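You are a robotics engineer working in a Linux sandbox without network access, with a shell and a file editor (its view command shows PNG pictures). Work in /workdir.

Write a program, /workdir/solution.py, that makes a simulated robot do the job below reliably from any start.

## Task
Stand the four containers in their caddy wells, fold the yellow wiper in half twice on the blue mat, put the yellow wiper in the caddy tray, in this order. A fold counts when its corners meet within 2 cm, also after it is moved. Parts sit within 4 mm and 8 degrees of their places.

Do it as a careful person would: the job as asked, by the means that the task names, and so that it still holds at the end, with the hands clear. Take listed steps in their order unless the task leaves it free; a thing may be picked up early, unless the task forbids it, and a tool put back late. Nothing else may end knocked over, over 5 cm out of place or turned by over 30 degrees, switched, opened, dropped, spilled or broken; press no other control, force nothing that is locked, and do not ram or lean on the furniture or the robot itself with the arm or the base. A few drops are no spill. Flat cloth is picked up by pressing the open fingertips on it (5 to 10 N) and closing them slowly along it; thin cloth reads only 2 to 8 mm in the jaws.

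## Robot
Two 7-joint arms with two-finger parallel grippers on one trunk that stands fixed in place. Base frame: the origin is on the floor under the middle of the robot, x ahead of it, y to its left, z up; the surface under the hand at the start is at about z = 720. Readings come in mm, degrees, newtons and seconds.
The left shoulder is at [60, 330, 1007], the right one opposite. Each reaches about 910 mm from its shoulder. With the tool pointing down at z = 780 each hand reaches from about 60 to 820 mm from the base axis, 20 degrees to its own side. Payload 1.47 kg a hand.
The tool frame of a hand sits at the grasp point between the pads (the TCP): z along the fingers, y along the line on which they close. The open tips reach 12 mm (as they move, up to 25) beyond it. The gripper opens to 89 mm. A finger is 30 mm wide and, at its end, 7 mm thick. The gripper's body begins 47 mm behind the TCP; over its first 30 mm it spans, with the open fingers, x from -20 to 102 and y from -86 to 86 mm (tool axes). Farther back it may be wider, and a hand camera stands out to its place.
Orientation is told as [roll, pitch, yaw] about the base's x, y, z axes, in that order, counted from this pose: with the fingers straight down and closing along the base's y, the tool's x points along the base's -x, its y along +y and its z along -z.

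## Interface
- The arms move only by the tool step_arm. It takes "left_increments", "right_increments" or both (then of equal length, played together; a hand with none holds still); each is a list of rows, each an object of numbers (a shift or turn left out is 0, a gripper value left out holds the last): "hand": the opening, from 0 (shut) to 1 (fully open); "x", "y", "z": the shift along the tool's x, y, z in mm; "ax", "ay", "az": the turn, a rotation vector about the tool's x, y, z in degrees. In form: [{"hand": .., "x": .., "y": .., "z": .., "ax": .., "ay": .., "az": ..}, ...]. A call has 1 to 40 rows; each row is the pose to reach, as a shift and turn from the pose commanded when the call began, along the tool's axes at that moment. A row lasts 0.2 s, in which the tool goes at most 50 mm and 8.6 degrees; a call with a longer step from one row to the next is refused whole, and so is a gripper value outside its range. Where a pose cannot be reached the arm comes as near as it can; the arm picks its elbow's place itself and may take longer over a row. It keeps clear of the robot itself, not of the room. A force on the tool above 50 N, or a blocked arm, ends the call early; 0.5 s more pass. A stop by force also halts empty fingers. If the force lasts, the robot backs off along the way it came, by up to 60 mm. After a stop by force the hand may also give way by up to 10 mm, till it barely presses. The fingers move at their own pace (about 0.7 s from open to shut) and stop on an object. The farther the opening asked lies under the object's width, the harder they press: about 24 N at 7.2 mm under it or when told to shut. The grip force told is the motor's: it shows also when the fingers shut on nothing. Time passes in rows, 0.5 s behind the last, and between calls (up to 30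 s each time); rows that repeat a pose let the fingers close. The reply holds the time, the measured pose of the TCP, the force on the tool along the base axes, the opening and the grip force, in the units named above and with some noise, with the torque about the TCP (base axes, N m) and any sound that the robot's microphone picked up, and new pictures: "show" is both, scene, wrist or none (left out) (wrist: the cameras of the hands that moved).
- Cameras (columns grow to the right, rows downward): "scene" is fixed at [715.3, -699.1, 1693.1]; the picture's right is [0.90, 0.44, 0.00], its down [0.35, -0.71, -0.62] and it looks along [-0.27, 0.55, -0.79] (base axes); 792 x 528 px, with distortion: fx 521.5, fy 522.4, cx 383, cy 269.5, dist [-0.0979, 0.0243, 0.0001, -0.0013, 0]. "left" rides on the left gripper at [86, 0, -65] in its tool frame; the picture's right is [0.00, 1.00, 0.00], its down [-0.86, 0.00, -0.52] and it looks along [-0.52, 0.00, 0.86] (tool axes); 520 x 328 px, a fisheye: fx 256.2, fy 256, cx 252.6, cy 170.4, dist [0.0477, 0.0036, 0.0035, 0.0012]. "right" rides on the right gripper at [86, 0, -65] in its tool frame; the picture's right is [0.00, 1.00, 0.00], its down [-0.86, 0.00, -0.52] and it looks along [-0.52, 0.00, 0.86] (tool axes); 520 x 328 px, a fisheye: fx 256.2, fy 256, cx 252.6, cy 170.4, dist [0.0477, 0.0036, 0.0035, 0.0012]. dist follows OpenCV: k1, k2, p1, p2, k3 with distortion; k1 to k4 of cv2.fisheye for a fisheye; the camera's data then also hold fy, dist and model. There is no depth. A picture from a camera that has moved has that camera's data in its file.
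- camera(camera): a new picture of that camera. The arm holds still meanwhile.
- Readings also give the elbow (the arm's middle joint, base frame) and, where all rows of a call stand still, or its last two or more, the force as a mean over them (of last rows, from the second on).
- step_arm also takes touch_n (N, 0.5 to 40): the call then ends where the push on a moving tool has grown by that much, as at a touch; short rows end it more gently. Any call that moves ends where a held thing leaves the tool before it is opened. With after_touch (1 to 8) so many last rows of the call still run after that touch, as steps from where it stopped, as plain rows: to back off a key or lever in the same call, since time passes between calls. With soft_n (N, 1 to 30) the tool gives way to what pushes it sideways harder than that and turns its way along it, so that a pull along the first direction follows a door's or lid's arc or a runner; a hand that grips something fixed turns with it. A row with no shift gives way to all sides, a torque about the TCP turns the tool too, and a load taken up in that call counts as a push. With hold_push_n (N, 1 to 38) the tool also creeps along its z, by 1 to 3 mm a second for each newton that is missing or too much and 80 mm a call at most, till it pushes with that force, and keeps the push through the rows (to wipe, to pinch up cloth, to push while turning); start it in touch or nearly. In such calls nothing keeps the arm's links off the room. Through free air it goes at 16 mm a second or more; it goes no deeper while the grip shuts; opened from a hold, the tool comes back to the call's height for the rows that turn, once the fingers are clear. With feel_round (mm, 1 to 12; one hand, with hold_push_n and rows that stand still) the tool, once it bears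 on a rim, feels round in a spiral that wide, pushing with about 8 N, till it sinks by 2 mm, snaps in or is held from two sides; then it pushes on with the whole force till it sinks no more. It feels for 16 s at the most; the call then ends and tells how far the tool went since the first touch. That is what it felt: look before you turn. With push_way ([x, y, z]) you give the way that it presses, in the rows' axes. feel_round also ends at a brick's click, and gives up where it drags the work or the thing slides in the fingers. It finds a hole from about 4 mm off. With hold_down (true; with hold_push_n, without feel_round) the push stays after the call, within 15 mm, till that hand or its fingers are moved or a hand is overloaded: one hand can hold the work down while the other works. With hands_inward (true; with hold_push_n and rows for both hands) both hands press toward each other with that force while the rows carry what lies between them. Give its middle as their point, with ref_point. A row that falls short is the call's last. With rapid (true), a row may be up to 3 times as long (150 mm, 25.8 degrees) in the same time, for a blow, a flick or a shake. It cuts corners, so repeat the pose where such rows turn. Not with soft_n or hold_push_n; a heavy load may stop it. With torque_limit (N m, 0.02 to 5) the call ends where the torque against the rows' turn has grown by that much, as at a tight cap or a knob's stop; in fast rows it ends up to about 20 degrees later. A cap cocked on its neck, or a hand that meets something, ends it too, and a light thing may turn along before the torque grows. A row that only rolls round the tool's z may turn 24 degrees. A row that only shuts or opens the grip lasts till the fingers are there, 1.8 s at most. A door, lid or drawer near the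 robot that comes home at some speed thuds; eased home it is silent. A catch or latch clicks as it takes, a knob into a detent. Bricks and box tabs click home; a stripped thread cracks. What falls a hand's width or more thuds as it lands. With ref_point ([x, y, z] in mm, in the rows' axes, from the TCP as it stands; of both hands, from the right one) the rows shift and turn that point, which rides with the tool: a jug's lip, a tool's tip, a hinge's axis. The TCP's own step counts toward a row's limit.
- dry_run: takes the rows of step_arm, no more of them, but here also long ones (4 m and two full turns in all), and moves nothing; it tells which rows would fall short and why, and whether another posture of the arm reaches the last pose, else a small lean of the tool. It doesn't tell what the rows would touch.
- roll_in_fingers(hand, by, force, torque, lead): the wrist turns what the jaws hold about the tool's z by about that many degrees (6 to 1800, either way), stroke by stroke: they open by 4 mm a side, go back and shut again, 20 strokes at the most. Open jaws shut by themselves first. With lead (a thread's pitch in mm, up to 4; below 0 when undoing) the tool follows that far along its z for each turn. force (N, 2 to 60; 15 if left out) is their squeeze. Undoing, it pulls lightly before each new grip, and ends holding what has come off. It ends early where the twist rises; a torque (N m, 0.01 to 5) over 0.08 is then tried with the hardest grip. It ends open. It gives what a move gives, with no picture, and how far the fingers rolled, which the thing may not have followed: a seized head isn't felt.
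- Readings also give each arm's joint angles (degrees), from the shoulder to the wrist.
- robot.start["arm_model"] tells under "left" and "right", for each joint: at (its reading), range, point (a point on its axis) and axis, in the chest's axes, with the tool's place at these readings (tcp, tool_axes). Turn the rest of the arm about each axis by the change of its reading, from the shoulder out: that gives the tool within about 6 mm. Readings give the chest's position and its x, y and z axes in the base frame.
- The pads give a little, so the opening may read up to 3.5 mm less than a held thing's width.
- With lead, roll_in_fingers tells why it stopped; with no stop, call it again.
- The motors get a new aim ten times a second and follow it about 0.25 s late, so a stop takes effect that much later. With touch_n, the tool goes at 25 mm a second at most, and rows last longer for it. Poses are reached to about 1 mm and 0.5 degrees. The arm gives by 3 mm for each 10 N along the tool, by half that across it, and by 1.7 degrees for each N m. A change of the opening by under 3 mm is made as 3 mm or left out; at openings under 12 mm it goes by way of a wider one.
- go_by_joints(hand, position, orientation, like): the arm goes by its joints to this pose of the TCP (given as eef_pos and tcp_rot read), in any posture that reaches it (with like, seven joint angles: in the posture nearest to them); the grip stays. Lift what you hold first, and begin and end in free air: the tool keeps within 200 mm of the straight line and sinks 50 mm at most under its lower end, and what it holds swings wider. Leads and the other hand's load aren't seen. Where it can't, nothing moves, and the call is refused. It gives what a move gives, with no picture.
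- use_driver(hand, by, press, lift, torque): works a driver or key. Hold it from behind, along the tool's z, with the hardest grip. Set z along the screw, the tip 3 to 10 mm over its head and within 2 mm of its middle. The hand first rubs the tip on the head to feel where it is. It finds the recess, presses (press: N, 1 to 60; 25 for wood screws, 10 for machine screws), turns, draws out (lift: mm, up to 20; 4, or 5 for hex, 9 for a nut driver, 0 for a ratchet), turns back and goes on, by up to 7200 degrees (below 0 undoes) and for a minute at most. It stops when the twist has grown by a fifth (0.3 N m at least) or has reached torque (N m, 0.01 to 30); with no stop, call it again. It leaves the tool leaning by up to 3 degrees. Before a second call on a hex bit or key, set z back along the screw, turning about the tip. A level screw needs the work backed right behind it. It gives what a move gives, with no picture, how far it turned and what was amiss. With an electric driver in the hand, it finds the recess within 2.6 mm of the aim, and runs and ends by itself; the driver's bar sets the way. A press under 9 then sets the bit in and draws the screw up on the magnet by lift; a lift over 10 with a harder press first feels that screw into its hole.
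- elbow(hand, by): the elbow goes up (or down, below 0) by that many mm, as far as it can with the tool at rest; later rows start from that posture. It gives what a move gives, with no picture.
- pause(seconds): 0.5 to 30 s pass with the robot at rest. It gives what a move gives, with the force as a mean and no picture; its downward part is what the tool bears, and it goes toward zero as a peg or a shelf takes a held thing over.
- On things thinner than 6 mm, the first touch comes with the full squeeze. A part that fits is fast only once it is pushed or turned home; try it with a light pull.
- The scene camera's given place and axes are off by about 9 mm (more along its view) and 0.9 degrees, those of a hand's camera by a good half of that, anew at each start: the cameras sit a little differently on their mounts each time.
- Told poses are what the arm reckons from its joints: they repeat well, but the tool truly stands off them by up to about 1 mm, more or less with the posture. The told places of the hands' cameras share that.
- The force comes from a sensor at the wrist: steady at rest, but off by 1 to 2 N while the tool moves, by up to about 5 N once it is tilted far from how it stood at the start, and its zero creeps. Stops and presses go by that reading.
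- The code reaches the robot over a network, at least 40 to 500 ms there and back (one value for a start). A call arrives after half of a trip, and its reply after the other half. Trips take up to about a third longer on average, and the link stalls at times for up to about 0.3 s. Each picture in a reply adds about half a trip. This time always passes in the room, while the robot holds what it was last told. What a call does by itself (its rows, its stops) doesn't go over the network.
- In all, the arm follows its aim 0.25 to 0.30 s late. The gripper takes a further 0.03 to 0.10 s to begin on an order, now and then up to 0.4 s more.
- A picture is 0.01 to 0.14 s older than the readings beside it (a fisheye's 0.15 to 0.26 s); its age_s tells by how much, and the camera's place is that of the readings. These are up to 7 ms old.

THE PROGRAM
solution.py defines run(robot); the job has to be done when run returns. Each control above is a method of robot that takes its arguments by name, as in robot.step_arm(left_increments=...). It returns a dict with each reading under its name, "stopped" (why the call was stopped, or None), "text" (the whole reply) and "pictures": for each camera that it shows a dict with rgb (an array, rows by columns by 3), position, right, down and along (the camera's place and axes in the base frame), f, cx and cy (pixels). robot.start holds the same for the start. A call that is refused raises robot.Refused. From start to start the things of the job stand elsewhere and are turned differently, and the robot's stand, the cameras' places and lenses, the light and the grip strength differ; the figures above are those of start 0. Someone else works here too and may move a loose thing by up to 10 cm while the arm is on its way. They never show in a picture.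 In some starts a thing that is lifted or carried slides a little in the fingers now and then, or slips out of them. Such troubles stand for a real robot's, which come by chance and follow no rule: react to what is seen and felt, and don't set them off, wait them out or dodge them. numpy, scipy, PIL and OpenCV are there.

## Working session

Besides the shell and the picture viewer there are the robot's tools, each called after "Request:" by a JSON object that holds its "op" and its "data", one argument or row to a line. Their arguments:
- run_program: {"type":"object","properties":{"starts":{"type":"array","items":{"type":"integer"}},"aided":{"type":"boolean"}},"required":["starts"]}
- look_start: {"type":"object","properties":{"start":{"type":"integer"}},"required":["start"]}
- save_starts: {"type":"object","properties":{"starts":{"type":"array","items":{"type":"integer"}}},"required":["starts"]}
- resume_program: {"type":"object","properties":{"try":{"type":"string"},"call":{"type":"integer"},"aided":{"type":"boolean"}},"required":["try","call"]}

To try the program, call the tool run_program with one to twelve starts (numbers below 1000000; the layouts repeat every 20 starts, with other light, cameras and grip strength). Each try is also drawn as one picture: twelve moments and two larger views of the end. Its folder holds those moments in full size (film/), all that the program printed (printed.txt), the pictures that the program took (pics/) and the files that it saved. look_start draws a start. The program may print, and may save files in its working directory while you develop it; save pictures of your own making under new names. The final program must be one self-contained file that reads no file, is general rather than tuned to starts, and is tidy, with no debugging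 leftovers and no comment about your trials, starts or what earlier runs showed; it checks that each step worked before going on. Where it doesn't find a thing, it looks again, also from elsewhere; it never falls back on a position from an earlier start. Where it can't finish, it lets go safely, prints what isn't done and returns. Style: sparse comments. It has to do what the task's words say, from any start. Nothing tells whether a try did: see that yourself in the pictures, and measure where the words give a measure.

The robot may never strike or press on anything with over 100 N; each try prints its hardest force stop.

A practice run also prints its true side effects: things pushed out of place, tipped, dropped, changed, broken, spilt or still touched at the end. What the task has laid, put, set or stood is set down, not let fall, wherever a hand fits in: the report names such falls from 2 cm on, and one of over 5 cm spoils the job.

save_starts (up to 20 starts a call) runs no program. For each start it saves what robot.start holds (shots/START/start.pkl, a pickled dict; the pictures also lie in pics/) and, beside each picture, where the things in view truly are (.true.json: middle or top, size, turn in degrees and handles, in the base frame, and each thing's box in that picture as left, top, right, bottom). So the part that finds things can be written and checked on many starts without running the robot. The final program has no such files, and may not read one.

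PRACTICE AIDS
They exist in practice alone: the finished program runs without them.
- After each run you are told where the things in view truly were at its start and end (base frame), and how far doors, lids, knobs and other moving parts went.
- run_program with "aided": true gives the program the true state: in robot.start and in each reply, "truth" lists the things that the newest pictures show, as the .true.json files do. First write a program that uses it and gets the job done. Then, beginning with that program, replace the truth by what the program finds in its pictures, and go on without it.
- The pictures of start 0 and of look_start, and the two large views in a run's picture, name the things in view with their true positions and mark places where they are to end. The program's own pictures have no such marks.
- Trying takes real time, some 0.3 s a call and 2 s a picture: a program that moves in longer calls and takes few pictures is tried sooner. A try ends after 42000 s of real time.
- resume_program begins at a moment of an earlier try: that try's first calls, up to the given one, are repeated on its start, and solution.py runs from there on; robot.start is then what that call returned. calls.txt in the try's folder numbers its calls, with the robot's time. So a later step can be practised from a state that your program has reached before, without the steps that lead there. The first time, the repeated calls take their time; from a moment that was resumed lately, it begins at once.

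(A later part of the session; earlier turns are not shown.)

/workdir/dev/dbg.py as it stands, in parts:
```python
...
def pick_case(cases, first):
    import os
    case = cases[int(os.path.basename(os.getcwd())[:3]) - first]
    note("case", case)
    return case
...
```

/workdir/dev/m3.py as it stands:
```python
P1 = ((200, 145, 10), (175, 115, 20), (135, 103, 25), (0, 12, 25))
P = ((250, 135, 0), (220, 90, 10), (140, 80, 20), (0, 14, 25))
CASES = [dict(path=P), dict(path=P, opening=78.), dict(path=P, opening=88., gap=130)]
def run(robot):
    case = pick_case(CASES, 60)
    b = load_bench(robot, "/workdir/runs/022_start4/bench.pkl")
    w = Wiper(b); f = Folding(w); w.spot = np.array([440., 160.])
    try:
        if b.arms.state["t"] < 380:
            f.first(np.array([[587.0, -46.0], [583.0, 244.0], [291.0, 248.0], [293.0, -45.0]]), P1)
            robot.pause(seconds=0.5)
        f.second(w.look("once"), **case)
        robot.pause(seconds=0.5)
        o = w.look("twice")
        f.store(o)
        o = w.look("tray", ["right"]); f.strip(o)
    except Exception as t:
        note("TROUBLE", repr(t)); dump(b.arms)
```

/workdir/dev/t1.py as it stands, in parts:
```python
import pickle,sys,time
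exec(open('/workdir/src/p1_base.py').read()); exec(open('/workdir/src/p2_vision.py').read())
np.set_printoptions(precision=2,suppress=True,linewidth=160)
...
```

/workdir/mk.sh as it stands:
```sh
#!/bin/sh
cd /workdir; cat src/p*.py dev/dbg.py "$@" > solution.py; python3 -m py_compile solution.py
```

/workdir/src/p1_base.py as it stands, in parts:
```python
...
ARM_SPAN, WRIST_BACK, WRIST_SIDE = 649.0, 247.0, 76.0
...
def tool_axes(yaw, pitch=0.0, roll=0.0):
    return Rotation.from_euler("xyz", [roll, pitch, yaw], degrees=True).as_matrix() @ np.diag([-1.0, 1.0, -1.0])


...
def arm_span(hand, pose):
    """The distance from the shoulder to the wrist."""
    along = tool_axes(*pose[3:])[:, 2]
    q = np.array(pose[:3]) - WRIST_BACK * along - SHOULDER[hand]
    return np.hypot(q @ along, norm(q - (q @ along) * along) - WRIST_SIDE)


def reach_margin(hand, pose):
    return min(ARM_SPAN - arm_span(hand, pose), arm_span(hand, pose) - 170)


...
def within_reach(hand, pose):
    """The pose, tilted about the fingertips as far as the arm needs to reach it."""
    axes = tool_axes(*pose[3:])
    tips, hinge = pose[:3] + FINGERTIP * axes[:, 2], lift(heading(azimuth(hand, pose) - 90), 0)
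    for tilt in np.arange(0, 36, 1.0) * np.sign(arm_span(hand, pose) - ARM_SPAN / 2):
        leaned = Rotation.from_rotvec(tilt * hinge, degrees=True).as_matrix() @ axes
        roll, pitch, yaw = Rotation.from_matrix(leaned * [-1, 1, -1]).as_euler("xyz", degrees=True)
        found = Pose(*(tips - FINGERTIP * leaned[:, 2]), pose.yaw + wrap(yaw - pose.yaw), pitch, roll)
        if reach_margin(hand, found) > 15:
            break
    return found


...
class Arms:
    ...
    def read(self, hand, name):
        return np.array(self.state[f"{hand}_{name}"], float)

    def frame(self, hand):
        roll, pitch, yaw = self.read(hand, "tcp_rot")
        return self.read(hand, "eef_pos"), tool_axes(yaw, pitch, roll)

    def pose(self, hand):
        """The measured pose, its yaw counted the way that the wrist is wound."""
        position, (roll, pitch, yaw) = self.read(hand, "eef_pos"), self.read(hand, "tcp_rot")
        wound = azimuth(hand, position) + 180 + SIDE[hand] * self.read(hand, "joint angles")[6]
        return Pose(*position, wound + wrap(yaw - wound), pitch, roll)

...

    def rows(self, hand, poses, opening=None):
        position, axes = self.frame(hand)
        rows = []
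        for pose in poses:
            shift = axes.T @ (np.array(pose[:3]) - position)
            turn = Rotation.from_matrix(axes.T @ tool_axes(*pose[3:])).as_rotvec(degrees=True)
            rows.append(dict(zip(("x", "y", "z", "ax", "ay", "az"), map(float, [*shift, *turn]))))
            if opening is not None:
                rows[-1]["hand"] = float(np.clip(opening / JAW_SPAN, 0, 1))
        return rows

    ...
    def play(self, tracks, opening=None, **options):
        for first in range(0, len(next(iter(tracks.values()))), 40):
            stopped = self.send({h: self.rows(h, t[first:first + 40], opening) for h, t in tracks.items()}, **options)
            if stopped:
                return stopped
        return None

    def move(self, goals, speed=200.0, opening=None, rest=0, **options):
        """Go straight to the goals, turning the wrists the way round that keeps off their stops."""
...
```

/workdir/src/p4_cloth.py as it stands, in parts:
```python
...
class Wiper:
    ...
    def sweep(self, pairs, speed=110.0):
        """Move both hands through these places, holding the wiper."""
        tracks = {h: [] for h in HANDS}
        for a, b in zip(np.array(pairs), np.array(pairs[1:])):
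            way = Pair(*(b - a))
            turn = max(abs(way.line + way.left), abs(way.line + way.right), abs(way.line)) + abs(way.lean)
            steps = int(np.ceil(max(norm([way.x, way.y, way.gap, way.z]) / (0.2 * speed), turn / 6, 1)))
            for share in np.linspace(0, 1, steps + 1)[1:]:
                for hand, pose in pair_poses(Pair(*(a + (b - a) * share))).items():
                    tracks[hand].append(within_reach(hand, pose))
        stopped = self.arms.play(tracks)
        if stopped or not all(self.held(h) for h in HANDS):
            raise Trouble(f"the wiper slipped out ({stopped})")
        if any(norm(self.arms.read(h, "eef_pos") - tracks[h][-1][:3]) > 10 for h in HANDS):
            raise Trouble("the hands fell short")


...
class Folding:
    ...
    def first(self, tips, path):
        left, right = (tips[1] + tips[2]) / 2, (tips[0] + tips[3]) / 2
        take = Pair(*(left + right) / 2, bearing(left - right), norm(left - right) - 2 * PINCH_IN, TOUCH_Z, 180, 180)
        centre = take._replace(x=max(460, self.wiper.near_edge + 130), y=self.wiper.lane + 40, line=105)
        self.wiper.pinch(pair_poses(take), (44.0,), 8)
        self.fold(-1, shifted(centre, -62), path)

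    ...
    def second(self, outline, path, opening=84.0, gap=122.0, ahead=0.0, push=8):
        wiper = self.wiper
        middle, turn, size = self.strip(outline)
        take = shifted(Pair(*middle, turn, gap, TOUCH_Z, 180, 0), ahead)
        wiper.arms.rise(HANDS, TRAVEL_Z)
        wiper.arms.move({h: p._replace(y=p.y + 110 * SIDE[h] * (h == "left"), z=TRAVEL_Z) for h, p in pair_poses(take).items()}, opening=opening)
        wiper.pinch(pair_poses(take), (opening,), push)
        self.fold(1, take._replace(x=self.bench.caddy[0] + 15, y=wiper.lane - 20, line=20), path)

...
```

```bash
cd /workdir && sed -n 215,369p src/p2_vision.py && cat dev/m2.py dev/cm.py dev/vm.py
```

```text
        points = (feet[:, None] + (height + 5 * around) * axis
                  + radius * (np.cos(around) * toward + np.sin(around) * sideways))
        open_to_view = np.clip((distance[:, 0] - radius) / (0.25 * norm(view.origin - points[:, 1])), 0.05, 1)
        share = open_to_view * (1 if colour in ("white", "warm", "dark") else 2)
        total, weight = total + share * view.sample(maps[colour], points).mean(1), weight + share
    if axis[2] > 0.5:
        height, radius, colour = container.lid
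        around = np.radians([0.0, 90.0, 180.0, 270.0])[:, None]
        points = feet[:, None] + height * axis + 0.7 * radius * (np.cos(around) * toward + np.sin(around) * sideways)
        share = 0.5 if colour == "grey" else 1.2
        total, weight = total + share * view.sample(maps[colour], points).mean(1), weight + share
    return total / weight


def outline_score(view, container, feet, axis=UP):
    """How sharply the picture changes across the outline that the container would have at each place."""
    toward, sideways, distance = facing(view, feet, axis)
    gap = 1.2 * norm(view.origin - feet.mean(0) - 60 * axis) / view.picture["f"]
    points, steps = [], []
    radius = container.bands[0][1]
    cosine = np.clip(radius / distance, 0, 1)[..., None]
    for side, height in itertools.product((-1, 1), np.linspace(8, 0.62 * container.height, 12)):
        out = cosine * toward + side * np.sqrt(1 - cosine ** 2) * sideways
        points.append(feet[:, None] + height * axis + radius * out)
        steps.append(out * gap)
    around = np.radians(np.arange(0, 360, 15))[:, None]
    out = np.cos(around) * toward + np.sin(around) * sideways
    points.append(feet[:, None] + container.lid[0] * axis + container.lid[1] * out)
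    steps.append(out * gap)
    points, steps = np.concatenate(points, 1), np.concatenate(steps, 1)
    image = cv2.GaussianBlur(np.log(view.rgb + 15), (0, 0), 0.8)
    change = norm(view.sample(image, points + steps) - view.sample(image, points - steps))
    return np.sqrt(change * view.sees(points, 4)).mean(1)


def best_point(grid, score):
    i, j = np.unravel_index(score.argmax(), score.shape)
    return np.array([peak_offsets(score[None, :, j], grid[:, j, 0])[0][0],
                     peak_offsets(score[None, i, :], grid[i, :, 1])[0][0]])


def find_upright(views, container, centre, half, z=MAT_Z):
    """Where the container stands, and how well its colours fit in the best view."""
    maps = [colour_maps(v) for v in views]
    grid = plane_grid(centre, half, 4.0)
    feet = lift(grid, z).reshape(-1, 3)
    score = sum(colour_score(v, m, container, feet) ** 3 for v, m in zip(views, maps))
    spot = best_point(grid, ndimage.gaussian_filter(score.reshape(grid.shape[:2]), 0.8))
    for half, step in ((8, 1.0), (1.5, 0.5)):
        grid = plane_grid(spot, half, step)
        feet = lift(grid, z).reshape(-1, 3)
        fits = [colour_score(v, m, container, feet) for v, m in zip(views, maps)]
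        score = sum(outline_score(v, container, feet) * (fit.max() > 0.5) + 0.15 * fit for v, fit in zip(views, fits))
        spot = best_point(grid, score.reshape(grid.shape[:2]))
    return spot, max(colour_score(v, m, container, lift([spot], z))[0] for v, m in zip(views, maps))


def find_lying(views, container, centre, half, z=MAT_Z):
    """The middle and heading (foot to top) of a container that lies on its side, and how well its colours fit."""
    maps = [colour_maps(v) for v in views]

    def search(grid, angles, outline):
        best = (-1.0,)
        for angle in angles:
            axis = lift(heading(angle), 0)
            feet = lift(grid, z + container.radius).reshape(-1, 3) - axis * container.height / 2
            fits = [colour_score(v, m, container, feet, axis) for v, m in zip(views, maps)]
            score = sum(fit ** 3 + (2 * outline_score(v, container, feet, axis) if outline else 0)
                        for v, fit in zip(views, fits))
            k = score.argmax()
            best = max(best, (score[k], *grid.reshape(-1, 2)[k], angle, max(fit[k] for fit in fits)))
        return np.array(best[1:3]), best[3], best[4]

    middle, angle, _ = search(plane_grid(centre, half, 8.0), np.arange(0, 360, 12), False)
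    middle, angle, _ = search(plane_grid(middle, 12, 2.0), angle + np.arange(-15, 16, 3), True)
    return search(plane_grid(middle, 3, 1.0), angle + np.arange(-2, 2.1), True)


# ---------------------------------------------------------------- seeing the wiper

CLOTH = 296.0
Corner = namedtuple("Corner", "tip legs quality")


class Outline:
    """The wiper's outline on the mat, as points 1 mm apart that run counterclockwise."""

    def __init__(self, view, centre, near_edge, z=MAT_Z + 2):
        grid = plane_grid(centre, (260, 420), 1.0)
        points = lift(grid, z)
        r, g, b = cv2.split(view.sample(view.rgb, points))
        warm = np.minimum(r, g)
        mask = ((warm - b) / (warm + b + 20) > 0.2) & (g > 0.68 * r) & (grid[..., 0] > near_edge - 25)
        mask = cv2.morphologyEx(mask.astype(np.uint8), cv2.MORPH_OPEN, np.ones((3, 3), np.uint8))
        contours = cv2.findContours(mask, cv2.RETR_EXTERNAL, cv2.CHAIN_APPROX_NONE)[0]
        contour = max(contours, key=cv2.contourArea, default=None)
        if contour is None or cv2.contourArea(contour) < 5000:
            raise Trouble("the wiper is not in view")
        self.origin, self.area = grid[0, 0], cv2.contourArea(contour)
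        self.shade = cv2.GaussianBlur(np.log(warm + 10), (0, 0), 1.5)
        self.mask = cv2.drawContours(np.zeros_like(mask), [contour], 0, 1, -1)
        self.middle, self.depth = grid[self.mask > 0].mean(0), ndimage.distance_transform_edt(self.mask)
        line = ndimage.gaussian_filter1d(contour[:, 0, ::-1].astype(float), 1.5, axis=0, mode="wrap") + self.origin
        if cv2.contourArea(line.astype(np.float32), True) < 0:
            line = line[::-1]
        length = np.r_[0, np.cumsum(norm(np.diff(line, axis=0)))]
        self.points = np.stack([np.interp(np.arange(length[-1]), length, c) for c in line.T], -1)
        self.whole = view.sees(lift(self.points, z), 3).all()

    def at(self, image, points):
        return ndimage.map_coordinates(image, np.moveaxis(points - self.origin, -1, 0), order=1)

    def corners(self):
        """Tips of the outline, rated by how much they look like a bare corner of the cloth."""
        points, count = self.points, len(self.points)
        ahead, behind = np.roll(points, -22, 0) - points, np.roll(points, 22, 0) - points
        opening = (bearing(behind.T) - bearing(ahead.T)) % 360
        found = []
        for i in np.flatnonzero((opening == ndimage.minimum_filter1d(opening, 31, mode="wrap")) & (opening < 135)):
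            legs, anchors, bent = [], [], 0
            for way in (1, -1):
                leg = points[(i + way * np.arange(6, 36)) % count]
                _, spread, axes = np.linalg.svd(leg - leg.mean(0), full_matrices=False)
                legs.append(axes[0] * np.sign(axes[0] @ (leg[-1] - leg[0])))
                anchors.append(leg.mean(0))
                bent = max(bent, spread[1] / np.sqrt(len(leg)))
            legs = np.array(legs)
            angle = (bearing(legs[1]) - bearing(legs[0])) % 360
            if not 25 < angle < 150:
                continue
            tip = anchors[0] + legs[0] * np.linalg.solve((legs * [[1], [-1]]).T, anchors[1] - anchors[0])[0]
            blunt = norm(tip - points[i])
            patch = self.at(self.shade, tip + plane_grid([22, 22], 16, 2.0) @ legs)
            flaws = np.array([(angle - 90) / 22, bent / 1.2, max(blunt - 2.5, 0) / 4, patch.std() / 0.12])
            found.append(Corner(tip if blunt < 8 else points[i], legs, 1 / (1 + flaws @ flaws)))
        return sorted(found, key=lambda corner: -corner.quality)

    def box(self):
        """The middle and turn (within 45 degrees) of the rectangle that the outline's straight parts lie on."""
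        points = self.points
        normals = bearing((np.roll(points, -8, 0) - np.roll(points, 8, 0)).T) - 90
        turn = np.degrees(np.angle(np.exp(4j * np.radians(normals)).sum())) / 4
        for width in (6.0, 3.0, 2.0):
            weights = np.exp(-(wrap(normals - turn, 90) / width) ** 2) + 1e-9
            turn += np.average(wrap(normals - turn, 90), weights=weights)
        local = turned(points - self.middle, -turn)
        middle = self.middle + turned((np.percentile(local, 8, 0) + np.percentile(local, 92, 0)) / 2, turn)
        return middle, turn

    def extent(self, start, direction, offsets):
        """How far the wiper reaches in a direction, along lines at these offsets to its left."""
        steps = np.arange(0, 330, 0.5)
        lines = start + np.asarray(offsets)[:, None, None] * heading(direction + 90) + steps[:, None] * heading(direction)
        inside = self.at(self.mask.astype(np.float32), lines) > 0.5
        return np.where(inside.any(1), steps[-1] - steps[inside[:, ::-1].argmax(1)], 0)
def run(robot):
    bench = Bench(robot)
    bench.survey(0)
    Containers(bench).run()
    save_bench(bench)
    robot.pause(seconds=0.5)
    note("CLOTH", len(bench.seated), bench.arms.state["t"], bench.middle, bench.caddy)
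    w = Wiper(bench); s = Spreading(w); f = Folding(w)
    for k in range(9):
        try:
            o = w.look("r%d" % k)
            tips = f.square(o)
            if tips is None:
                s.step(o)
                continue
            note("FLAT", k)
            f.first(tips)
            f.second(w.look("once"))
            o = w.look("twice"); closeups(w, f, o, "twice")
            f.lay(o, np.array([max(w.near_edge + 130, 400), w.lane]), 0)
            o = w.look("relaid"); closeups(w, f, o, "relaid")
            f.lay(o, bench.caddy[:2], bench.caddy[2])
            o = w.look("tray", ["right"]); closeups(w, f, o, "tray", (270,))
            break
        except Trouble as t:
            note("TROUBLE", str(t)[:160], [np.array(bench.arms.pose(h)) for h in HANDS]); dump(bench.arms)
            w.let_go()
    bench.arms.park(HANDS)
import sys,glob,cv2,numpy as np
# cm.py size pattern [pattern..] : one row of cloth top views per run folder
S=int(sys.argv[1]); rows=[]
for pat in sys.argv[2:]:
    pat,_,sl=pat.partition('@')
    for d in sorted(glob.glob('/workdir/runs/'+pat+('' if 'start' in pat else '_*'))):
        f=sorted(glob.glob(d+'/c*.png'))
        if sl: f=eval('f['+sl+']')
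        ims=[cv2.resize(cv2.imread(x),(S,S),interpolation=cv2.INTER_AREA) for x in f]
        n=1560//S
        for i in range(0,len(ims),n):
            r=np.hstack((ims[i:i+n]+[ims[0]*0]*n)[:n]); cv2.putText(r,d.split('start')[-1],(3,S-5),0,.5,(255,0,255),2); rows.append(r)
im=np.vstack(rows); w=np.flatnonzero(im.any((0,2))).max()+1
cv2.imwrite('/workdir/dev/m.png',im[:,:w])
import sys,glob,pickle,cv2,numpy as np
# vm.py run:n,n run:n ...
ims=[]
for a in sys.argv[1:]:
    r,ns=a.split(':')
    run=sorted(glob.glob('/workdir/runs/'+r+('' if 'start' in r else '_*')))[0]
    for n in ns.split(','):
        f=glob.glob(run+'/v%03d_*.pkl'%int(n))
        if not f: continue
        f=f[0]
        im=cv2.resize(pickle.load(open(f,'rb'))[0]['rgb'][...,::-1],(390,246),interpolation=cv2.INTER_AREA)
        cv2.putText(im,r+' '+f.split('/')[-1][:-4],(3,14),0,.5,(0,0,255),1); ims.append(im)
c=min(4,len(ims))
while len(ims)%c: ims.append(ims[0]*0)
cv2.imwrite('/workdir/dev/m.png',np.vstack([np.hstack(ims[i:i+c]) for i in range(0,len(ims),c)]))
```

```bash
cd /workdir && cat src/p3_bench.py
```

```text
# ---------------------------------------------------------------- the bench

TRAVEL_Z = 900.0
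CONTAINER_TRIES = 9


def hand_boxes(opening, load=None):
    """The hand and its load as boxes in the tool frame (lower and upper corners, y mirrored)."""
    gap = opening / 2
    boxes = [[(-15, gap, -12), (15, gap + 12, 25)], [(-17, gap, -47), (17, gap + 34, -12)],
             [(-20, 0, -150), (20, 86, -47)], [(20, 0, -110), (102, 35, -47)], [(-55, 0, -260), (50, 50, -58)]]
    if load:
        boxes.append([(-0.85 * load.radius, 0, -20), (0.85 * load.radius, load.radius, load.grasp)])
    return np.array(boxes, float)


def container_points(container, foot, axis=UP):
    """Points all over a container."""
    side = unit(np.cross(axis, [0.0, 1.0, 0.0] if axis[2] > 0.5 else UP))
    ring = heading(np.arange(0, 360, 36)).T @ np.array([side, np.cross(axis, side)])
    body = 90 if container is RINSE else container.height
    rings = [(h, container.radius) for h in np.linspace(10, body, 5)] + [(container.height, 2.0), container.lid[:2]]
    return np.concatenate([foot + h * axis + r * ring for h, r in rings])


class Bench:
    """What is known of the work place, and the looks that tell it."""

    def __init__(self, robot):
        self.robot = robot
        self.arms = Arms(robot)
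        self.mounts = {h: np.zeros(6) for h in HANDS}
        self.middle = None
        self.caddy = None
        self.standing = {}
        self.lying = {}
        self.seated = set()
        self.heap = np.zeros((0, 2))

    def look(self, hand):
        reply = self.robot.camera(camera=hand)
        keep(hand, reply, self.mounts[hand])  #D
        return View(reply["pictures"][hand], self.mounts[hand])

    def look_from(self, poses):
        self.arms.rise(poses, TRAVEL_Z)
        self.arms.move(poses, rest=2, opening=JAW_SPAN, speed=240)
        return {hand: self.look(hand) for hand in poses}

    def well(self, container):
        return self.caddy[:2] + turned(container.well, self.caddy[2])

    def survey(self, shift):
        """Calibrate the hand cameras and find the mat, the caddy and the things on the mat."""
        self.arms.park(HANDS)
        middle = 470 + shift
        for _ in range(2):
            over = middle
            first = self.look_from({h: view_pose([over + 50, 320 * SIDE[h]], 380, 180) for h in HANDS})
            middle = find_mat(first.values())
            if abs(middle - over) < 55:
                break
        caddy, share = find_caddy(first["right"], [middle - 40, -320], (120, 220))
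        if share < 0.4:
            raise Trouble("the caddy was not found")
        views = {h: [first[h]] for h in HANDS}
        for yaw in (90, 270):
            side = heading(yaw)
            seen = self.look_from({"left": view_pose([middle - 20, 300] - 40 * side, 340, yaw),
                                   "right": view_pose(caddy[:2] + [70, 0] - 25 * side, 260, yaw, 15)})
            for hand in HANDS:
                views[hand].append(seen[hand])
        self.mounts, self.middle, self.caddy = calibrate(views, middle, caddy)
        note("survey", self.mounts, self.middle, self.caddy)  #D
        self.note_containers(views["left"] + views["right"][:1], CONTAINERS, [self.middle, 250], (215, 450))
        self.note_heap([views["left"][0], views["right"][0]])

    def note_containers(self, views, containers, centre, half, least=0.6):
        found = []
        for container in containers:
            spot, fit = find_upright(views, container, centre, half)
            note("  see", container.name, spot, round(fit, 2), off(container, spot))  #D
            if fit > least:
                self.standing[container] = spot
                self.lying.pop(container, None)
                found.append(container)
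        return found

    def note_lying(self, view, container, centre, half, least=0.75):
        middle, angle, fit = find_lying([view], container, centre, half)
        note("  lying?", container.name, middle, angle, round(fit, 2), off(container, middle))  #D
        if fit > least:
            self.lying[container] = middle, angle
        return fit > least

    def note_heap(self, views):
        grid = plane_grid([self.middle, 0], (230, 450), 12.0)
        covered = sum(v.sample(colour_maps(v)["yellow"], lift(grid, MAT_Z + 15)) for v in views) > 0.6
        self.heap = grid[ndimage.binary_opening(covered, np.ones((2, 2)))]

    def obstacles(self, but=None):
        """Points on everything that stands on the mat."""
        found = [lift(self.heap, MAT_Z + 53), caddy_rims(self.caddy)[0]]
        found += [container_points(c, lift(spot, MAT_Z)) for c, spot in self.standing.items() if c is not but]
        found += [container_points(c, lift(self.well(c), CADDY_FLOOR)) for c in self.seated if c is not but]
        for container, (middle, angle) in self.lying.items():
            if container is not but:
                foot = lift(middle - heading(angle) * container.height / 2, self.ground(middle) + container.radius)
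                found.append(container_points(container, foot, lift(heading(angle), 0)))
        return np.concatenate(found)

    def in_tray(self, spot, margin=0.0):
        return np.all(np.abs(turned(spot - self.caddy[:2], -self.caddy[2])) < TRAY_HALF - margin, -1)

    def ground(self, spot):
        return CADDY_FLOOR if self.in_tray(spot) else MAT_Z

    def clearance(self, poses, opening, obstacles, load=None):
        """The gap that the hand keeps at each pose; a gap along the tool counts threefold."""
        poses = np.array(poses, float)
        axes = Rotation.from_euler("xyz", poses[:, :2:-1], degrees=True).as_matrix() * [-1, 1, -1]
        near = obstacles[norm(obstacles[:, None, :2] - poses[::4, :2]).min(1) < 260]
        local = (near - poses[:, None, :3]) @ axes
        local[..., 1] = np.abs(local[..., 1])
        least = np.full(len(poses), 100.0)
        for low, high in hand_boxes(opening, load):
            least = np.minimum(least, norm((local - np.clip(local, low, high)) * [1, 1, 3]).min(1, initial=100))
            corners = np.array(list(itertools.product((low[0], high[0]), (-high[1], high[1]), (low[2], high[2]))))
            corners = corners @ axes.transpose(0, 2, 1) + poses[:, None, :3]
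            least = np.minimum(least, (self.far_limit(corners[..., 2]) - corners[..., 0]).min(1))
        return least

    def far_limit(self, z):
        """What stands behind the mat leans away from it."""
        return self.middle + MAT_DEPTH / 2 + 8 + 0.33 * (z - MAT_Z)

    def on_mat(self, spot, margin):
        return np.abs(spot[..., 0] - self.middle) < MAT_DEPTH / 2 - margin


class Containers:
    """Stands the containers in their wells; what only the left hand reaches is first set down for the right."""

    def __init__(self, bench):
        self.bench, self.arms = bench, bench.arms
        self.gripped = None
        self.tries = dict.fromkeys(CONTAINERS, 0)
        self.lost = {c for c in CONTAINERS if c not in bench.standing}

    @staticmethod
    def opening(container):
        return min(2 * container.radius + 24, JAW_SPAN)

    def best_grasp(self, hand, container, spot, prefer):
        """The pose and clearance of the best grasp at a spot, or None where the hand does not reach."""
        poses = [Pose(*spot, MAT_Z + container.grasp, yaw) for yaw in np.arange(0, 360, 10.0)]
        poses = [p for p in poses if reachable(hand, p, turn=140) and reachable(hand, p._replace(z=TRAVEL_Z))]
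        if not poses:
            return None
        gaps = self.bench.clearance(poses, self.opening(container), self.bench.obstacles(container))
        best = np.argmax(np.minimum(gaps, 22) - 0.02 * np.abs(wrap(np.array([p.yaw for p in poses]) - prefer)))
        return poses[best], gaps[best]

    def choose_hand(self, container):
        """The right hand where it has a good grasp, else the hand with the better one."""
        spot = self.bench.standing[container]
        grasps = {h: self.best_grasp(h, container, spot, 270 if h == "right" else 180) for h in HANDS}
        options = [(min(g[1], 10) + (h == "right"), h) for h, g in grasps.items() if g]
        return max(options, default=(-100, "left"))

    def view_of(self, spot, yaw):
        """A view from beside a spot, by a hand that gets there."""
        options = [(h, view_pose(spot - 80 * heading(a), 330, a)) for a in (yaw, 180, 240, 120) for h in HANDS]
        hand, pose = max(options, key=lambda o: min(reach_margin(*o), 30, 150 - abs(wrist_turn(*o))) + 5 * (o[1].yaw == yaw)
                         + SIDE[o[0]] * spot[1] / 1000)
        self.arms.park([h for h in HANDS if h != hand])
        return self.bench.look_from({hand: within_reach(hand, pose)})[hand]

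    def search(self, container):
        """Look for a container from more and more places, and from nearer by at whatever resembles it."""
        bench = self.bench
        last = bench.standing.pop(container, bench.lying.pop(container, [(0, 300)])[0])
        places = itertools.product(sorted((300, 60, -300, 500, -150), key=lambda y: abs(y - last[1])), (180, 250, 110))
        for y, yaw in sorted(places, key=lambda place: (place[1] // 70 + 1 + self.tries[container] // 2) % 3):
            centre = np.array([bench.middle - 40, y])
            view = self.view_of(centre, yaw)
            if self.is_seated(view, container):
                bench.seated.add(container)
                return
            spot, fit = max(find_upright([view], container, [bench.middle + 30, y], (250, 400)),
                            find_lying([view], container, [bench.middle + 30, y], (240, 330))[::2], key=lambda f: f[1])
            if fit > 0.5:
                view = self.view_of(spot, 235 if yaw == 180 else 180)
                upright = find_upright([view], container, spot, 110)[1]
                if (bench.note_lying(view, container, spot, 110, max(0.75, upright + 0.1))
                        or bench.note_containers([view], [container], spot, 110)):
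                    return
        raise Trouble(f"the {container.name} was not found")

    def is_seated(self, view, container):
        well = self.bench.well(container)
        spot, fit = find_upright([view], container._replace(bands=container.bands[1:]), well, 12, CADDY_FLOOR)
        note("  seated?", container.name, spot - well, round(fit, 2))  #D
        return fit > 0.6 and norm(spot - well) < 9

    def aim(self, hand, container):
        """Bring the open hand over the container, looking again on the way; gives the grasp."""
        bench, arms = self.bench, self.arms
        arms.park([h for h in HANDS if h != hand])
        arms.rise([hand], TRAVEL_Z)
        for _ in range(4):
            known = bench.standing[container]
            prefer = (270 if hand == "right" else 180) + (0, -60, 40, -110)[self.tries[container] % 4]
            plan = self.best_grasp(hand, container, known, prefer)
            if not plan:
                break
            grasp = plan[0]
            arms.rise([hand], TRAVEL_Z)
            arms.go({hand: grasp._replace(z=TRAVEL_Z)}, opening=JAW_SPAN, rest=2, speed=240)
            view = bench.look(hand)
            for other, spot in list(bench.standing.items()):
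                if other is not container and norm(spot - known) < 220:
                    bench.note_containers([view], [other], spot, 110, least=0.85)
            spot, fit = find_upright([view], container, known, 120)
            note("  over", container.name, spot, round(fit, 2), off(container, spot))  #D
            if fit < (0.35 if norm(spot - known) < 8 else 0.6):
                break
            bench.standing[container] = spot
            if norm(spot - known) > 12:
                continue
            grasp = grasp._replace(x=spot[0], y=spot[1])
            gap = bench.clearance([grasp], self.opening(container), bench.obstacles(container))[0]
            if gap < min(4, plan[1] - 3):
                continue
            arms.go({hand: grasp._replace(z=MAT_Z + container.height + 30)}, opening=self.opening(container), rest=2)
            near = bench.look(hand)
            spot, fit = find_upright([near], container, grasp[:2], 16)
            note("  near", container.name, spot, round(fit, 2), off(container, spot), "yaw", grasp.yaw, "gap", gap)  #D
            if norm(spot - grasp[:2]) < (8 if fit > 0.6 else 4) and fit > 0.35:
                bench.standing[container] = spot
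                return grasp._replace(x=spot[0], y=spot[1])
        raise Trouble(f"the {container.name} is not where it was seen")

    def holds(self, hand, container):
        return abs(self.arms.width(hand) - 2 * container.radius + 2) < 4.5

    def bands(self, hand, container):
        """The colours down the near side of the held container, 1 mm apart."""
        position, axes = self.arms.frame(hand)
        ring = container.radius * heading(np.arange(-30, 31, 10)).T
        depths = np.arange(container.height) + container.grasp - container.height
        view = self.bench.look(hand)
        return np.log(view.sample(view.rgb, position + np.array([lift(ring, d) for d in depths]) @ axes.T).mean(1) + 15)

    def sag(self, hand, container):
        """How far the container has slid down in the fingers since they took it."""
        now, count = self.bands(hand, container), container.height - 50
        changes = [now[shift:shift + count] - self.gripped[:count] for shift in range(46)]
        sag = np.argmin([np.abs(change - change.mean(0)).mean() for change in changes])
        note("  sag", sag)  #D
        return sag

    def pick(self, hand, container):
        grasp = self.aim(hand, container)
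        self.arms.go({hand: grasp._replace(z=self.arms.pose(hand).z)})
        if self.arms.move({hand: grasp}, speed=25, touch_n=5):
            raise Trouble(f"the hand met something over the {container.name}")
        self.arms.grip([hand], 2 * container.radius - 9)
        note("  grip", hand, self.arms.width(hand), self.arms.read(hand, "gripper_force"), self.arms.read(hand, "force"))  #D
        if not self.holds(hand, container):
            raise Trouble(f"the {container.name} is not in the fingers")
        self.gripped = self.bands(hand, container)

    def route(self, hand, container, goal, heights):
        """The lowest and shortest clear way to a pose over the goal, as poses to pass."""
        start, obstacles = self.arms.pose(hand), self.bench.obstacles(container)
        yaws = np.array([start.yaw, azimuth(hand, goal) + 180 + wrist_turn(hand, goal)])
        ends = np.array([start[:2], goal[:2]])
        vias = plane_grid([self.bench.middle, ends[:, 1].mean()], (180, 300), 30.0).reshape(-1, 2)
        vias = np.vstack([ends.mean(0), vias[np.argsort(norm(vias - ends[0]) + norm(vias - ends[1]))[:120]]])
        share = np.linspace(0, 1, 16)[:, None]
        for foot in heights:
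            z = foot + container.grasp
            tight = self.bench.clearance([Pose(*p, z, yaw) for p, yaw in zip(ends, yaws)], 2 * container.radius,
                                         obstacles, container).min()
            for via, turn in itertools.product(vias, (0.5, 1, 0)):
                corners = np.array([Pose(*ends[0], z, yaws[0]), Pose(*via, z, yaws[0] + turn * (yaws[1] - yaws[0])),
                                    Pose(*ends[1], z, yaws[1])])
                poses = np.vstack([a + (b - a) * share for a, b in zip(corners, corners[1:])])
                if (reachable(hand, Pose(*corners[1])) and self.bench.clearance(
                        poses, 2 * container.radius, obstacles, container).min() > np.clip(tight - 2, 3, 14)):
                    return [Pose(*c) for c in corners]
        raise Trouble(f"there is no clear way for the {container.name}")

    def carry(self, hand, container, goal, heights):
        way = self.route(hand, container, goal, heights)
        note("  route", np.round(way).tolist())  #D
        for pose, speed in zip(way, (80, 160, 160)):
            self.arms.go({hand: pose}, speed=speed)
            self.bench.standing[container] = np.array(pose[:2])
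            if not self.holds(hand, container) or pose is way[0] and self.sag(hand, container) > 12:
                raise Trouble(f"the {container.name} slipped")

    def free_spot(self, hand, container):
        """A clear place on the mat, near the hand, where the right hand can take the container."""
        bench, here = self.bench, np.array(self.arms.pose(hand)[:2])
        obstacles = bench.obstacles(container)
        spots = plane_grid([bench.middle, 0], (165, 330), 15.0).reshape(-1, 2)
        room = norm(spots[:, None] - obstacles[:, :2]).min(1) - container.radius
        room[bench.in_tray(spots)] = 0
        cost = norm(spots - here) + 0.5 * spots[:, 1] + 8 * np.maximum(70 - room, 0)
        for k in np.argsort(cost):
            taken = self.best_grasp("right", container, spots[k], 270) if room[k] > 20 else None
            if taken and taken[1] > 15 and reach_margin("right", taken[0]._replace(z=TRAVEL_Z)) > 30:
                put = self.best_grasp(hand, container, spots[k], self.arms.pose(hand).yaw)
                if put and put[1] > 15:
                    return put[0]
        raise Trouble("there is no free place on the mat")

    def let_go(self, hand, container):
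        self.arms.grip([hand], self.opening(container) - 8)
        self.arms.rise([hand], TRAVEL_Z, speed=150)

    def set_down(self, hand, container):
        goal = self.free_spot(hand, container)
        self.carry(hand, container, goal, MAT_Z + np.array([18, 62, 160]))
        if self.arms.pose(hand).z > goal.z + 50:
            self.arms.move({hand: goal._replace(z=goal.z + 45)}, speed=100)
        touched = self.arms.feel_down(hand, goal.z - 8, 3)
        note("  set", touched, self.arms.pose(hand).z - goal.z, self.arms.read(hand, "force"))  #D
        self.let_go(hand, container)

    def seat_pose(self, container):
        bench = self.bench
        poses = [Pose(*bench.well(container), CADDY_FLOOR + container.grasp, bench.caddy[2] + yaw) for yaw in (270, 90)]
        gaps = bench.clearance(poses, self.opening(container) - 8, bench.obstacles(container))
        return poses[int(gaps[0] < min(gaps[1], 8))]

    def check_caddy(self, view):
        caddy, share = fit_caddy([view], self.bench.caddy)
        note("  caddy", caddy - self.bench.caddy, share)  #D
        if share < 0.25:
            caddy, share = find_caddy(view, self.bench.caddy[:2], 110)
        moved = share >= 0.3 and norm(caddy[:2] - self.bench.caddy[:2]) + 2.5 * abs(caddy[2] - self.bench.caddy[2]) > 2
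        if moved:
            self.bench.caddy = caddy
        return moved

    def insert(self, container):
        """Lower the held container into its well; tells whether it went down to the floor."""
        arms = self.arms
        for _ in range(3):
            seat = self.seat_pose(container)
            self.carry("right", container, seat, WELL_TOP + np.array([28, 130]))
            arms.go({"right": seat._replace(z=seat.z + 55)}, speed=100, rest=2)
            if not self.check_caddy(self.bench.look("right")):
                break
        arms.feel_down("right", seat.z + 36, 3, 25)
        arms.move({"right": seat._replace(z=arms.pose("right").z)})
        touched = arms.move({"right": seat._replace(z=seat.z - 5)}, speed=14, touch_n=4)
        note("  down", bool(touched), np.array(arms.pose("right")) - seat, arms.read("right", "force"))  #D
        for radius in (4, 8, None):
            if not self.holds("right", container):
                raise Trouble(f"the {container.name} slipped")
            short = arms.pose("right").z - seat.z
            if short < 14 or short - self.sag("right", container) < 14:
                return True
            if radius:
                arms.send({"right": [{"z": 0.0}] * 2}, hold_push_n=8, feel_round=radius)
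                note("  feel", np.array(arms.pose("right")) - seat, arms.state["text"][-300:])  #D
        return False

    def raising(self, container, middle, angle):
        """Poses that take a lying container with a slanted hand, turn it upright and set it down."""
        ground = self.bench.ground(middle)
        length = min(0.57 * container.height, 62) + 31 - container.radius
        take = Pose(*(middle + heading(angle) * (length - container.height / 2)), ground + 31, angle, 45)
        high = take._replace(z=ground + length + 30)
        return [take, high, high._replace(pitch=0), high._replace(pitch=-45), take._replace(z=ground + length, pitch=-45)]

    def can_raise(self, hand, container, middle, angle):
        bench, poses = self.bench, self.raising(container, middle, angle)
        return (not bench.in_tray(middle, -60) and bench.on_mat(np.array(poses[0][:2]), 45)
                and all(reachable(hand, p, 30, 125) for p in poses + [poses[0]._replace(z=TRAVEL_Z)])
                and bench.clearance(poses, JAW_SPAN, bench.obstacles(container)).min() > 15)

    def look_at_lying(self, container):
        """The hand that reaches the lying container, and its grasp from above after a look from there."""
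        bench = self.bench
        for _ in range(3):
            middle, angle = bench.lying[container]
            options = [(h, Pose(*middle, bench.ground(middle) + 28, angle + turn)) for h in HANDS for turn in (0, 180)]
            options = [o for o in options if reachable(*o) and reachable(o[0], o[1]._replace(z=TRAVEL_Z))]
            if not options:
                break
            gaps = bench.clearance([p for _, p in options], self.opening(container), bench.obstacles(container))
            hand, grasp = options[np.argmax(np.minimum(gaps, 15) + 0.02 * np.array([reach_margin(*o) for o in options]))]
            self.arms.park([h for h in HANDS if h != hand])
            view = bench.look_from({hand: grasp._replace(z=TRAVEL_Z)})[hand]
            if not bench.note_lying(view, container, middle, 120):
                break
            seen, heads = bench.lying[container]
            if norm(seen - middle) < 15 and abs(wrap(heads - angle)) < 15:
                return hand, Pose(*seen, grasp.z, grasp.yaw + wrap(heads - angle))
        raise Trouble(f"the {container.name} cannot be taken where it lies")

    def take_lying(self, hand, container, grasp):
        self.arms.go({hand: grasp._replace(z=TRAVEL_Z)}, opening=self.opening(container))
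        self.arms.go({hand: grasp._replace(z=grasp.z + 70)}, speed=120)
        self.arms.feel_down(hand, grasp.z, 5, 25)
        self.arms.grip([hand], 2 * container.radius - 9)
        if not self.holds(hand, container):
            raise Trouble(f"the {container.name} is not in the fingers")

    def lay_for_raising(self, hand, container, grasp):
        """Move a lying container to where a slanted hand has room for it."""
        bench = self.bench
        middle, angle = bench.lying[container]
        spots = plane_grid([bench.middle, 0], (150, 510), 30.0).reshape(-1, 2)
        spots = spots[norm(spots[:, None] - bench.obstacles(container)[:, :2]).min(1) > 95]
        for spot, heads in itertools.product(spots[np.argsort(norm(spots - middle))], (90, 270, 135, 225, 180)):
            goal = Pose(*spot, MAT_Z + 28, grasp.yaw + heads - angle)
            if reachable(hand, goal._replace(z=TRAVEL_Z), 25) and self.can_raise(hand, container, spot, heads):
                break
        else:
            raise Trouble(f"there is no room to stand the {container.name} up")
        self.take_lying(hand, container, grasp)
        for pose in (self.arms.pose(hand)._replace(z=TRAVEL_Z), goal._replace(z=TRAVEL_Z), goal._replace(z=goal.z + 25)):
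            self.arms.go({hand: pose}, speed=130)
        self.arms.feel_down(hand, goal.z - 3, 3)
        self.let_go(hand, container)
        bench.lying[container] = spot, heads

    def stand_up(self, container):
        bench, arms = self.bench, self.arms
        for _ in range(3):
            hand, grasp = self.look_at_lying(container)
            hands = [h for h in (hand, *HANDS) if self.can_raise(h, container, *bench.lying[container])]
            if hands:
                break
            self.lay_for_raising(hand, container, grasp)
        else:
            raise Trouble(f"the {container.name} cannot be stood up")
        hand = hands[0]
        take, *turn, put = self.raising(container, *bench.lying[container])
        arms.park([h for h in HANDS if h != hand])
        self.take_lying(hand, container, take)
        for pose in turn:
            arms.go({hand: pose}, speed=80)
        arms.feel_down(hand, put.z - 10, 3)
        arms.grip([hand], self.opening(container))
        arms.move({hand: Pose(*(put[:2] - 60 * heading(put.yaw)), put.z + 60, *put[3:])}, speed=80)
        arms.park([hand])
        del bench.lying[container]
        bench.standing[container] = put[:2] + (31 - container.radius) * heading(put.yaw)

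    def stand(self, container):
        bench = self.bench
        if self.choose_hand(container)[1] == "left":
            self.pick("left", container)
            self.set_down("left", container)
        self.pick("right", container)
        if not self.insert(container):
            self.set_down("right", container)
            raise Trouble(f"the {container.name} did not go into its well")
        self.let_go("right", container)
        bench.standing.pop(container)
        bench.seated.add(container)

    def confirm(self):
        """Look at the wells, from a second side too where a container does not show."""
        bench = self.bench
        doubtful = set(bench.seated)
        for spot, yaw in (((0, 10), 270), ((20, -40), 90), ((190, 0), 180)):
            if doubtful:
                pose = view_pose(bench.caddy[:2] + turned(spot, bench.caddy[2]), 370, yaw, 15)
                view = bench.look_from({"right": pose})["right"]
                self.check_caddy(view)
                doubtful = {c for c in doubtful if not self.is_seated(view, c)}
        bench.seated -= doubtful

    def empty_hands(self):
        """Set down what a hand still holds, where it is, and come clear."""
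        arms = self.arms
        for hand in HANDS:
            if arms.width(hand) > 15 and arms.read(hand, "gripper_force") > 5:
                arms.feel_down(hand, MAT_Z + 28, 3, 25)
            arms.grip([hand], min(arms.width(hand) + 18, JAW_SPAN))
        arms.rise(HANDS, TRAVEL_Z, speed=100)

    def run(self):
        bench, tries = self.bench, self.tries
        while True:
            left = [c for c in CONTAINERS if c not in bench.seated and tries[c] < CONTAINER_TRIES]
            if not left:
                self.confirm()
                self.lost = {c for c in CONTAINERS if c not in bench.seated and tries[c] < CONTAINER_TRIES}
                if not self.lost:
                    return
                continue
            container = left[0]
            try:
                for container in left:
                    if container in self.lost:
                        self.search(container)
                        self.lost.remove(container)
                    if container in bench.lying:
                        self.stand_up(container)
                left = [c for c in left if c in bench.standing]
                if left:
                    container = max(left, key=lambda c: min(self.choose_hand(c)[0], 6) - tries[c] // 3)
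                    note("STAND", container.name, self.arms.state["t"])  #D
                    self.stand(container)
                    tries[container] += 1
            except Trouble as trouble:
                note("TROUBLE", str(trouble)[:90], np.array(self.arms.pose("left")), np.array(self.arms.pose("right")), self.arms.state["t"])  #D
                tries[container] += 1
                self.lost.add(container)
                self.empty_hands()
```

```bash
cd /workdir && python3 - <<'E'
import re
p='src/p4_cloth.py'; s=open(p).read()
s=s.replace("""        stopped = self.arms.play(tracks)
        if stopped or not all""","""        if any(self.arms.turn_to(h, t[0]) > 8 for h, t in tracks.items()):
            self.arms.move({h: t[0] for h, t in tracks.items()})
        stopped = self.arms.play(tracks)
        if stopped or not all""")
s=s.replace("y=self.wiper.lane + 40, line=105)","y=self.wiper.lane + 40, line=115)")
s=s.replace("y=wiper.lane - 20, line=20), path)","y=wiper.lane - 20, line=25), path)")
open(p,'w').write(s)
p='src/p1_base.py'; s=open(p).read()
s=s.replace("""    def rows(self, hand, poses""","""    def turn_to(self, hand, pose):
        return np.degrees(Rotation.from_matrix(self.frame(hand)[1].T @ tool_axes(*pose[3:])).magnitude())

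    def rows(self, hand, poses""")
open(p,'w').write(s)
p='dev/m3.py'; s=open(p).read()
s=s.replace("pick_case(CASES, 60)","pick_case(CASES, 61)")
open(p,'w').write(s)
E
./mk.sh dev/m3.py; ls runs | tail -5; nproc; free -g
```

```text
056_start4
057_start4
058_start4
059_start4
060_start4
2
               total        used        free      shared  buff/cache   available
Mem:               3           0           3           0           0           3
Swap:              0           0           0
```

Request:
{"op": "resume_program", "data": {
  "try": "022_start4",
  "call": 198,
  "aided": true
}}

```text
start 4: the program ran to its end; ended at 395 s after 14 calls; force stops 0; side effects: wk wiper is still touched; picture: runs/061_start4/film.png
truly, at the start (base frame, mm): rinse bottle middle [343.0, 574.0, 790.0], turned -36.0 degrees; swab canister middle [376.0, 434.0, 773.0], turned 156.0 degrees; duster can middle [426.0, 246.0, 782.0], turned -12.0 degrees; lens fluid vial middle [636.0, 189.0, 764.0], turned 6.0 degrees; yellow wiper middle [407.0, 59.0, 734.0], its own corners [[439.0, 111.0, 721.0], [511.0, 81.0, 739.0], [327.0, -43.0, 721.0], [357.0, 141.0, 721.0]], 33% lying open; blue mat top [480.0, 70.0, 720.0], turned -90.0 degrees; caddy tray top [420.0, -240.0, 724.0], turned -90.0 degrees; wipe-down caddy middle [456.0, -240.0, 737.0], turned -90.0 degrees; laser line leaflet middle [791.0, 50.0, 853.0], turned 90.0 degrees
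truly, at the end (base frame, mm): rinse bottle middle [561.0, -158.0, 794.0], turned -37.0 degrees; swab canister middle [560.0, -335.0, 777.0], turned 156.0 degrees; duster can middle [561.0, -276.0, 786.0], turned -11.0 degrees; lens fluid vial middle [560.0, -220.0, 768.0], turned 7.0 degrees; yellow wiper middle [480.0, 148.0, 728.0], its own corners [[608.0, 44.0, 721.0], [600.0, 42.0, 721.0], [478.0, 312.0, 721.0], [484.0, 308.0, 725.0]], 48% lying open; blue mat top [480.0, 70.0, 720.0], turned -90.0 degrees; caddy tray top [420.0, -240.0, 724.0], turned -90.0 degrees; wipe-down caddy middle [456.0, -240.0, 737.0], turned -90.0 degrees; laser line leaflet middle [791.0, 50.0, 853.0], turned 90.0 degrees
```

```bash
cd /workdir && cat runs/061*/log.txt; python3 dev/cm.py 390 061
```

```text
case {'path': ((250, 135, 0), (220, 90, 10), (140, 80, 20), (0, 14, 25))}
  pinch 44.00 {'left': (2.9, 9.9, 746.2), 'right': (2.3, 23.9, 746.3)}
  T fold hang [[443,-50,737],[441,-46,739],[437,251,740],[442,244,740]] d [5,297,9,294,301,290] 0.08
  T fold [[646,61,729],[640,62,730],[522,335,730],[528,331,731]] d [6,297,7,295,301,291] 0.09
  T fold [[656,70,721],[643,63,721],[516,333,721],[532,329,721]] d [15,298,16,287,298,288] 0.19
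  T fold [[650,64,721],[638,61,721],[515,331,721],[524,327,722]] d [12,297,10,292,299,289] 0.27
  SHORT left hand : row 9 (row 9: the arm would meet the robot's body; short by 5.0 mm and 0.0 degrees) [[366, 240, 774, 295, 2, 23], [472, 0, 770, 295, 0, 25]] t 395.00
TROUBLE Trouble('the hands fell short')
  DUMP  None ["left hand out of reach, approached as far as the arm can: row 9 (row 9: the arm would meet the robot's body; short by 5.0 mm and 0.0 degrees)"]
     left [366.1 240.2 774.2 294.8   1.5  23. ] [-46.6 -17.1  68.8 169.  -36.9   3.4 174.4] [  48.8  247.2 1292.8] 2.90
     right [472.4   0.4 769.8 295.2   0.   25.1] [ -97.7  -31.2  146.   129.    66.1    4.9 -124.8] [ 115.  -146.8 1234.9] 2.30
Traceback (most recent call last):
  File "/workdir/dev/cm.py", line 13, in <module>
    im=np.vstack(rows); w=np.flatnonzero(im.any((0,2))).max()+1
    return _nx.concatenate(arrs, 0, dtype=dtype, casting=casting)
           ~~~~~~~~~~~~~~~^^^^^^^^^^^^^^^^^^^^^^^^^^^^^^^^^^^^^^^
ValueError: need at least one array to concatenate
```

```bash
cd /workdir && python3 - <<'E'
p='src/p4_cloth.py'; s=open(p).read()
s=s.replace("x=max(460, self.wiper.near_edge + 130), y=self.wiper.lane + 40, line=115)","x=max(470, self.wiper.near_edge + 145), y=125, line=115)")
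open(p,'w').write(s)
p='src/p1_base.py'; s=open(p).read()
s=s.replace("""        if reach_margin(hand, found) > 15:""","""        if 205 < arm_span(hand, found) < ARM_SPAN - 15:""")
open(p,'w').write(s)
p='dev/m3.py'; s=open(p).read()
s=s.replace("pick_case(CASES, 61)","pick_case(CASES, 62)")
open(p,'w').write(s)
E
./mk.sh dev/m3.py
```

```text
(no output)
```

Request:
{"op": "resume_program", "data": {
  "try": "022_start4",
  "call": 198,
  "aided": true
}}

```text
start 4: the program ran to its end; ended at 436 s after 32 calls; force stops 0; side effects: wk wiper is still touched; picture: runs/062_start4/film.png
truly, at the start (base frame, mm): rinse bottle middle [343.0, 574.0, 790.0], turned -36.0 degrees; swab canister middle [376.0, 434.0, 773.0], turned 156.0 degrees; duster can middle [426.0, 246.0, 782.0], turned -12.0 degrees; lens fluid vial middle [636.0, 189.0, 764.0], turned 6.0 degrees; yellow wiper middle [407.0, 59.0, 734.0], its own corners [[439.0, 111.0, 721.0], [511.0, 81.0, 739.0], [327.0, -43.0, 721.0], [357.0, 141.0, 721.0]], 33% lying open; blue mat top [480.0, 70.0, 720.0], turned -90.0 degrees; caddy tray top [420.0, -240.0, 724.0], turned -90.0 degrees; wipe-down caddy middle [456.0, -240.0, 737.0], turned -90.0 degrees; laser line leaflet middle [791.0, 50.0, 853.0], turned 90.0 degrees
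truly, at the end (base frame, mm): rinse bottle middle [561.0, -158.0, 794.0], turned -37.0 degrees; swab canister middle [560.0, -335.0, 777.0], turned 156.0 degrees; duster can middle [561.0, -276.0, 786.0], turned -11.0 degrees; lens fluid vial middle [560.0, -220.0, 768.0], turned 7.0 degrees; yellow wiper middle [427.0, 166.0, 824.0], its own corners [[478.0, 194.0, 753.0], [473.0, 192.0, 747.0], [475.0, 213.0, 746.0], [481.0, 222.0, 768.0]], 7% lying open; blue mat top [480.0, 70.0, 720.0], turned -90.0 degrees; caddy tray top [420.0, -240.0, 724.0], turned -90.0 degrees; laser line leaflet middle [791.0, 50.0, 853.0], turned 90.0 degrees; wipe-down caddy middle [456.0, -240.0, 737.0], turned -90.0 degrees
```

```bash
cd /workdir && cat runs/062*/log.txt; python3 dev/cm.py 390 062
```

```text
case {'path': ((250, 135, 0), (220, 90, 10), (140, 80, 20), (0, 14, 25))}
  pinch 44.00 {'left': (2.3, 23.7, 746.2), 'right': (2.3, 24.2, 746.2)}
  T fold hang [[444,-51,738],[443,-46,740],[439,251,740],[444,244,740]] d [5,297,9,295,302,290] 0.08
  T fold [[653,45,730],[650,48,730],[531,319,730],[541,317,732]] d [4,296,10,294,300,290] 0.09
  T fold [[669,57,721],[654,48,721],[525,317,721],[538,314,721]] d [17,298,13,288,297,290] 0.18
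  T fold [[662,49,721],[651,46,721],[526,316,721],[540,313,721]] d [11,298,14,291,300,289] 0.28
  T fold [[600,17,722],[595,19,721],[471,288,721],[474,285,725]] d [5,296,6,296,300,292] 0.50
  T v1 once [[599,17,722],[595,19,721],[471,288,721],[474,285,725]] d [5,296,6,296,300,292] 0.52
  strip [469.4 122.2] 24.80 [149. 297.]
  pinch 84.00 {'left': (4.9, 23.4, 747.4), 'right': (4.1, 8.3, 746.8)}
  T fold hang [[544,151,755],[534,152,751],[527,166,751],[535,174,774]] d [11,16,26,31,23,32] 0.08
  SHORT right hand : row 19 (row 19: the arm would meet the other arm; short by 3.0 mm and 5.0 degrees) [[476, 201, 893, 205, -1, 0], [379, 157, 898, 277, 1, 1]] t 436.00
TROUBLE Refused('row 1 steps farther than a row can; nothing moved')
  DUMP  None ['right hand out of reach, approached as far as the arm can: row 19 (row 19: the arm would meet the other arm; short by 3.0 mm and 5.0 degrees)']
     left [476.2 200.6 892.6 204.8  -0.8  -0.1] [-73.6  11.5  92.6 129.9 -14.   52.1  52.7] [ 126.1  368.9 1295.1] 4.90
     right [379.4 157.1 898.4 276.7   0.7   1.2] [-77.1 -38.9 120.7  95.   35.9  65.8 -62.1] [  58.  -119.9 1217.8] 6.40
```

```bash
cd /workdir && sed -i 's/gap, TOUCH_Z, 180, 0), ahead)/gap, TOUCH_Z, 180, 360), ahead)/' src/p4_cloth.py && sed -i 's/pick_case(CASES, 62)/pick_case(CASES, 63)/' dev/m3.py && ./mk.sh dev/m3.py; grep -n pause runs/062*/calls.txt
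```

```text
135:135 237.1 s pause
199:199 366.2 s pause
216:216 396.8 s pause
```

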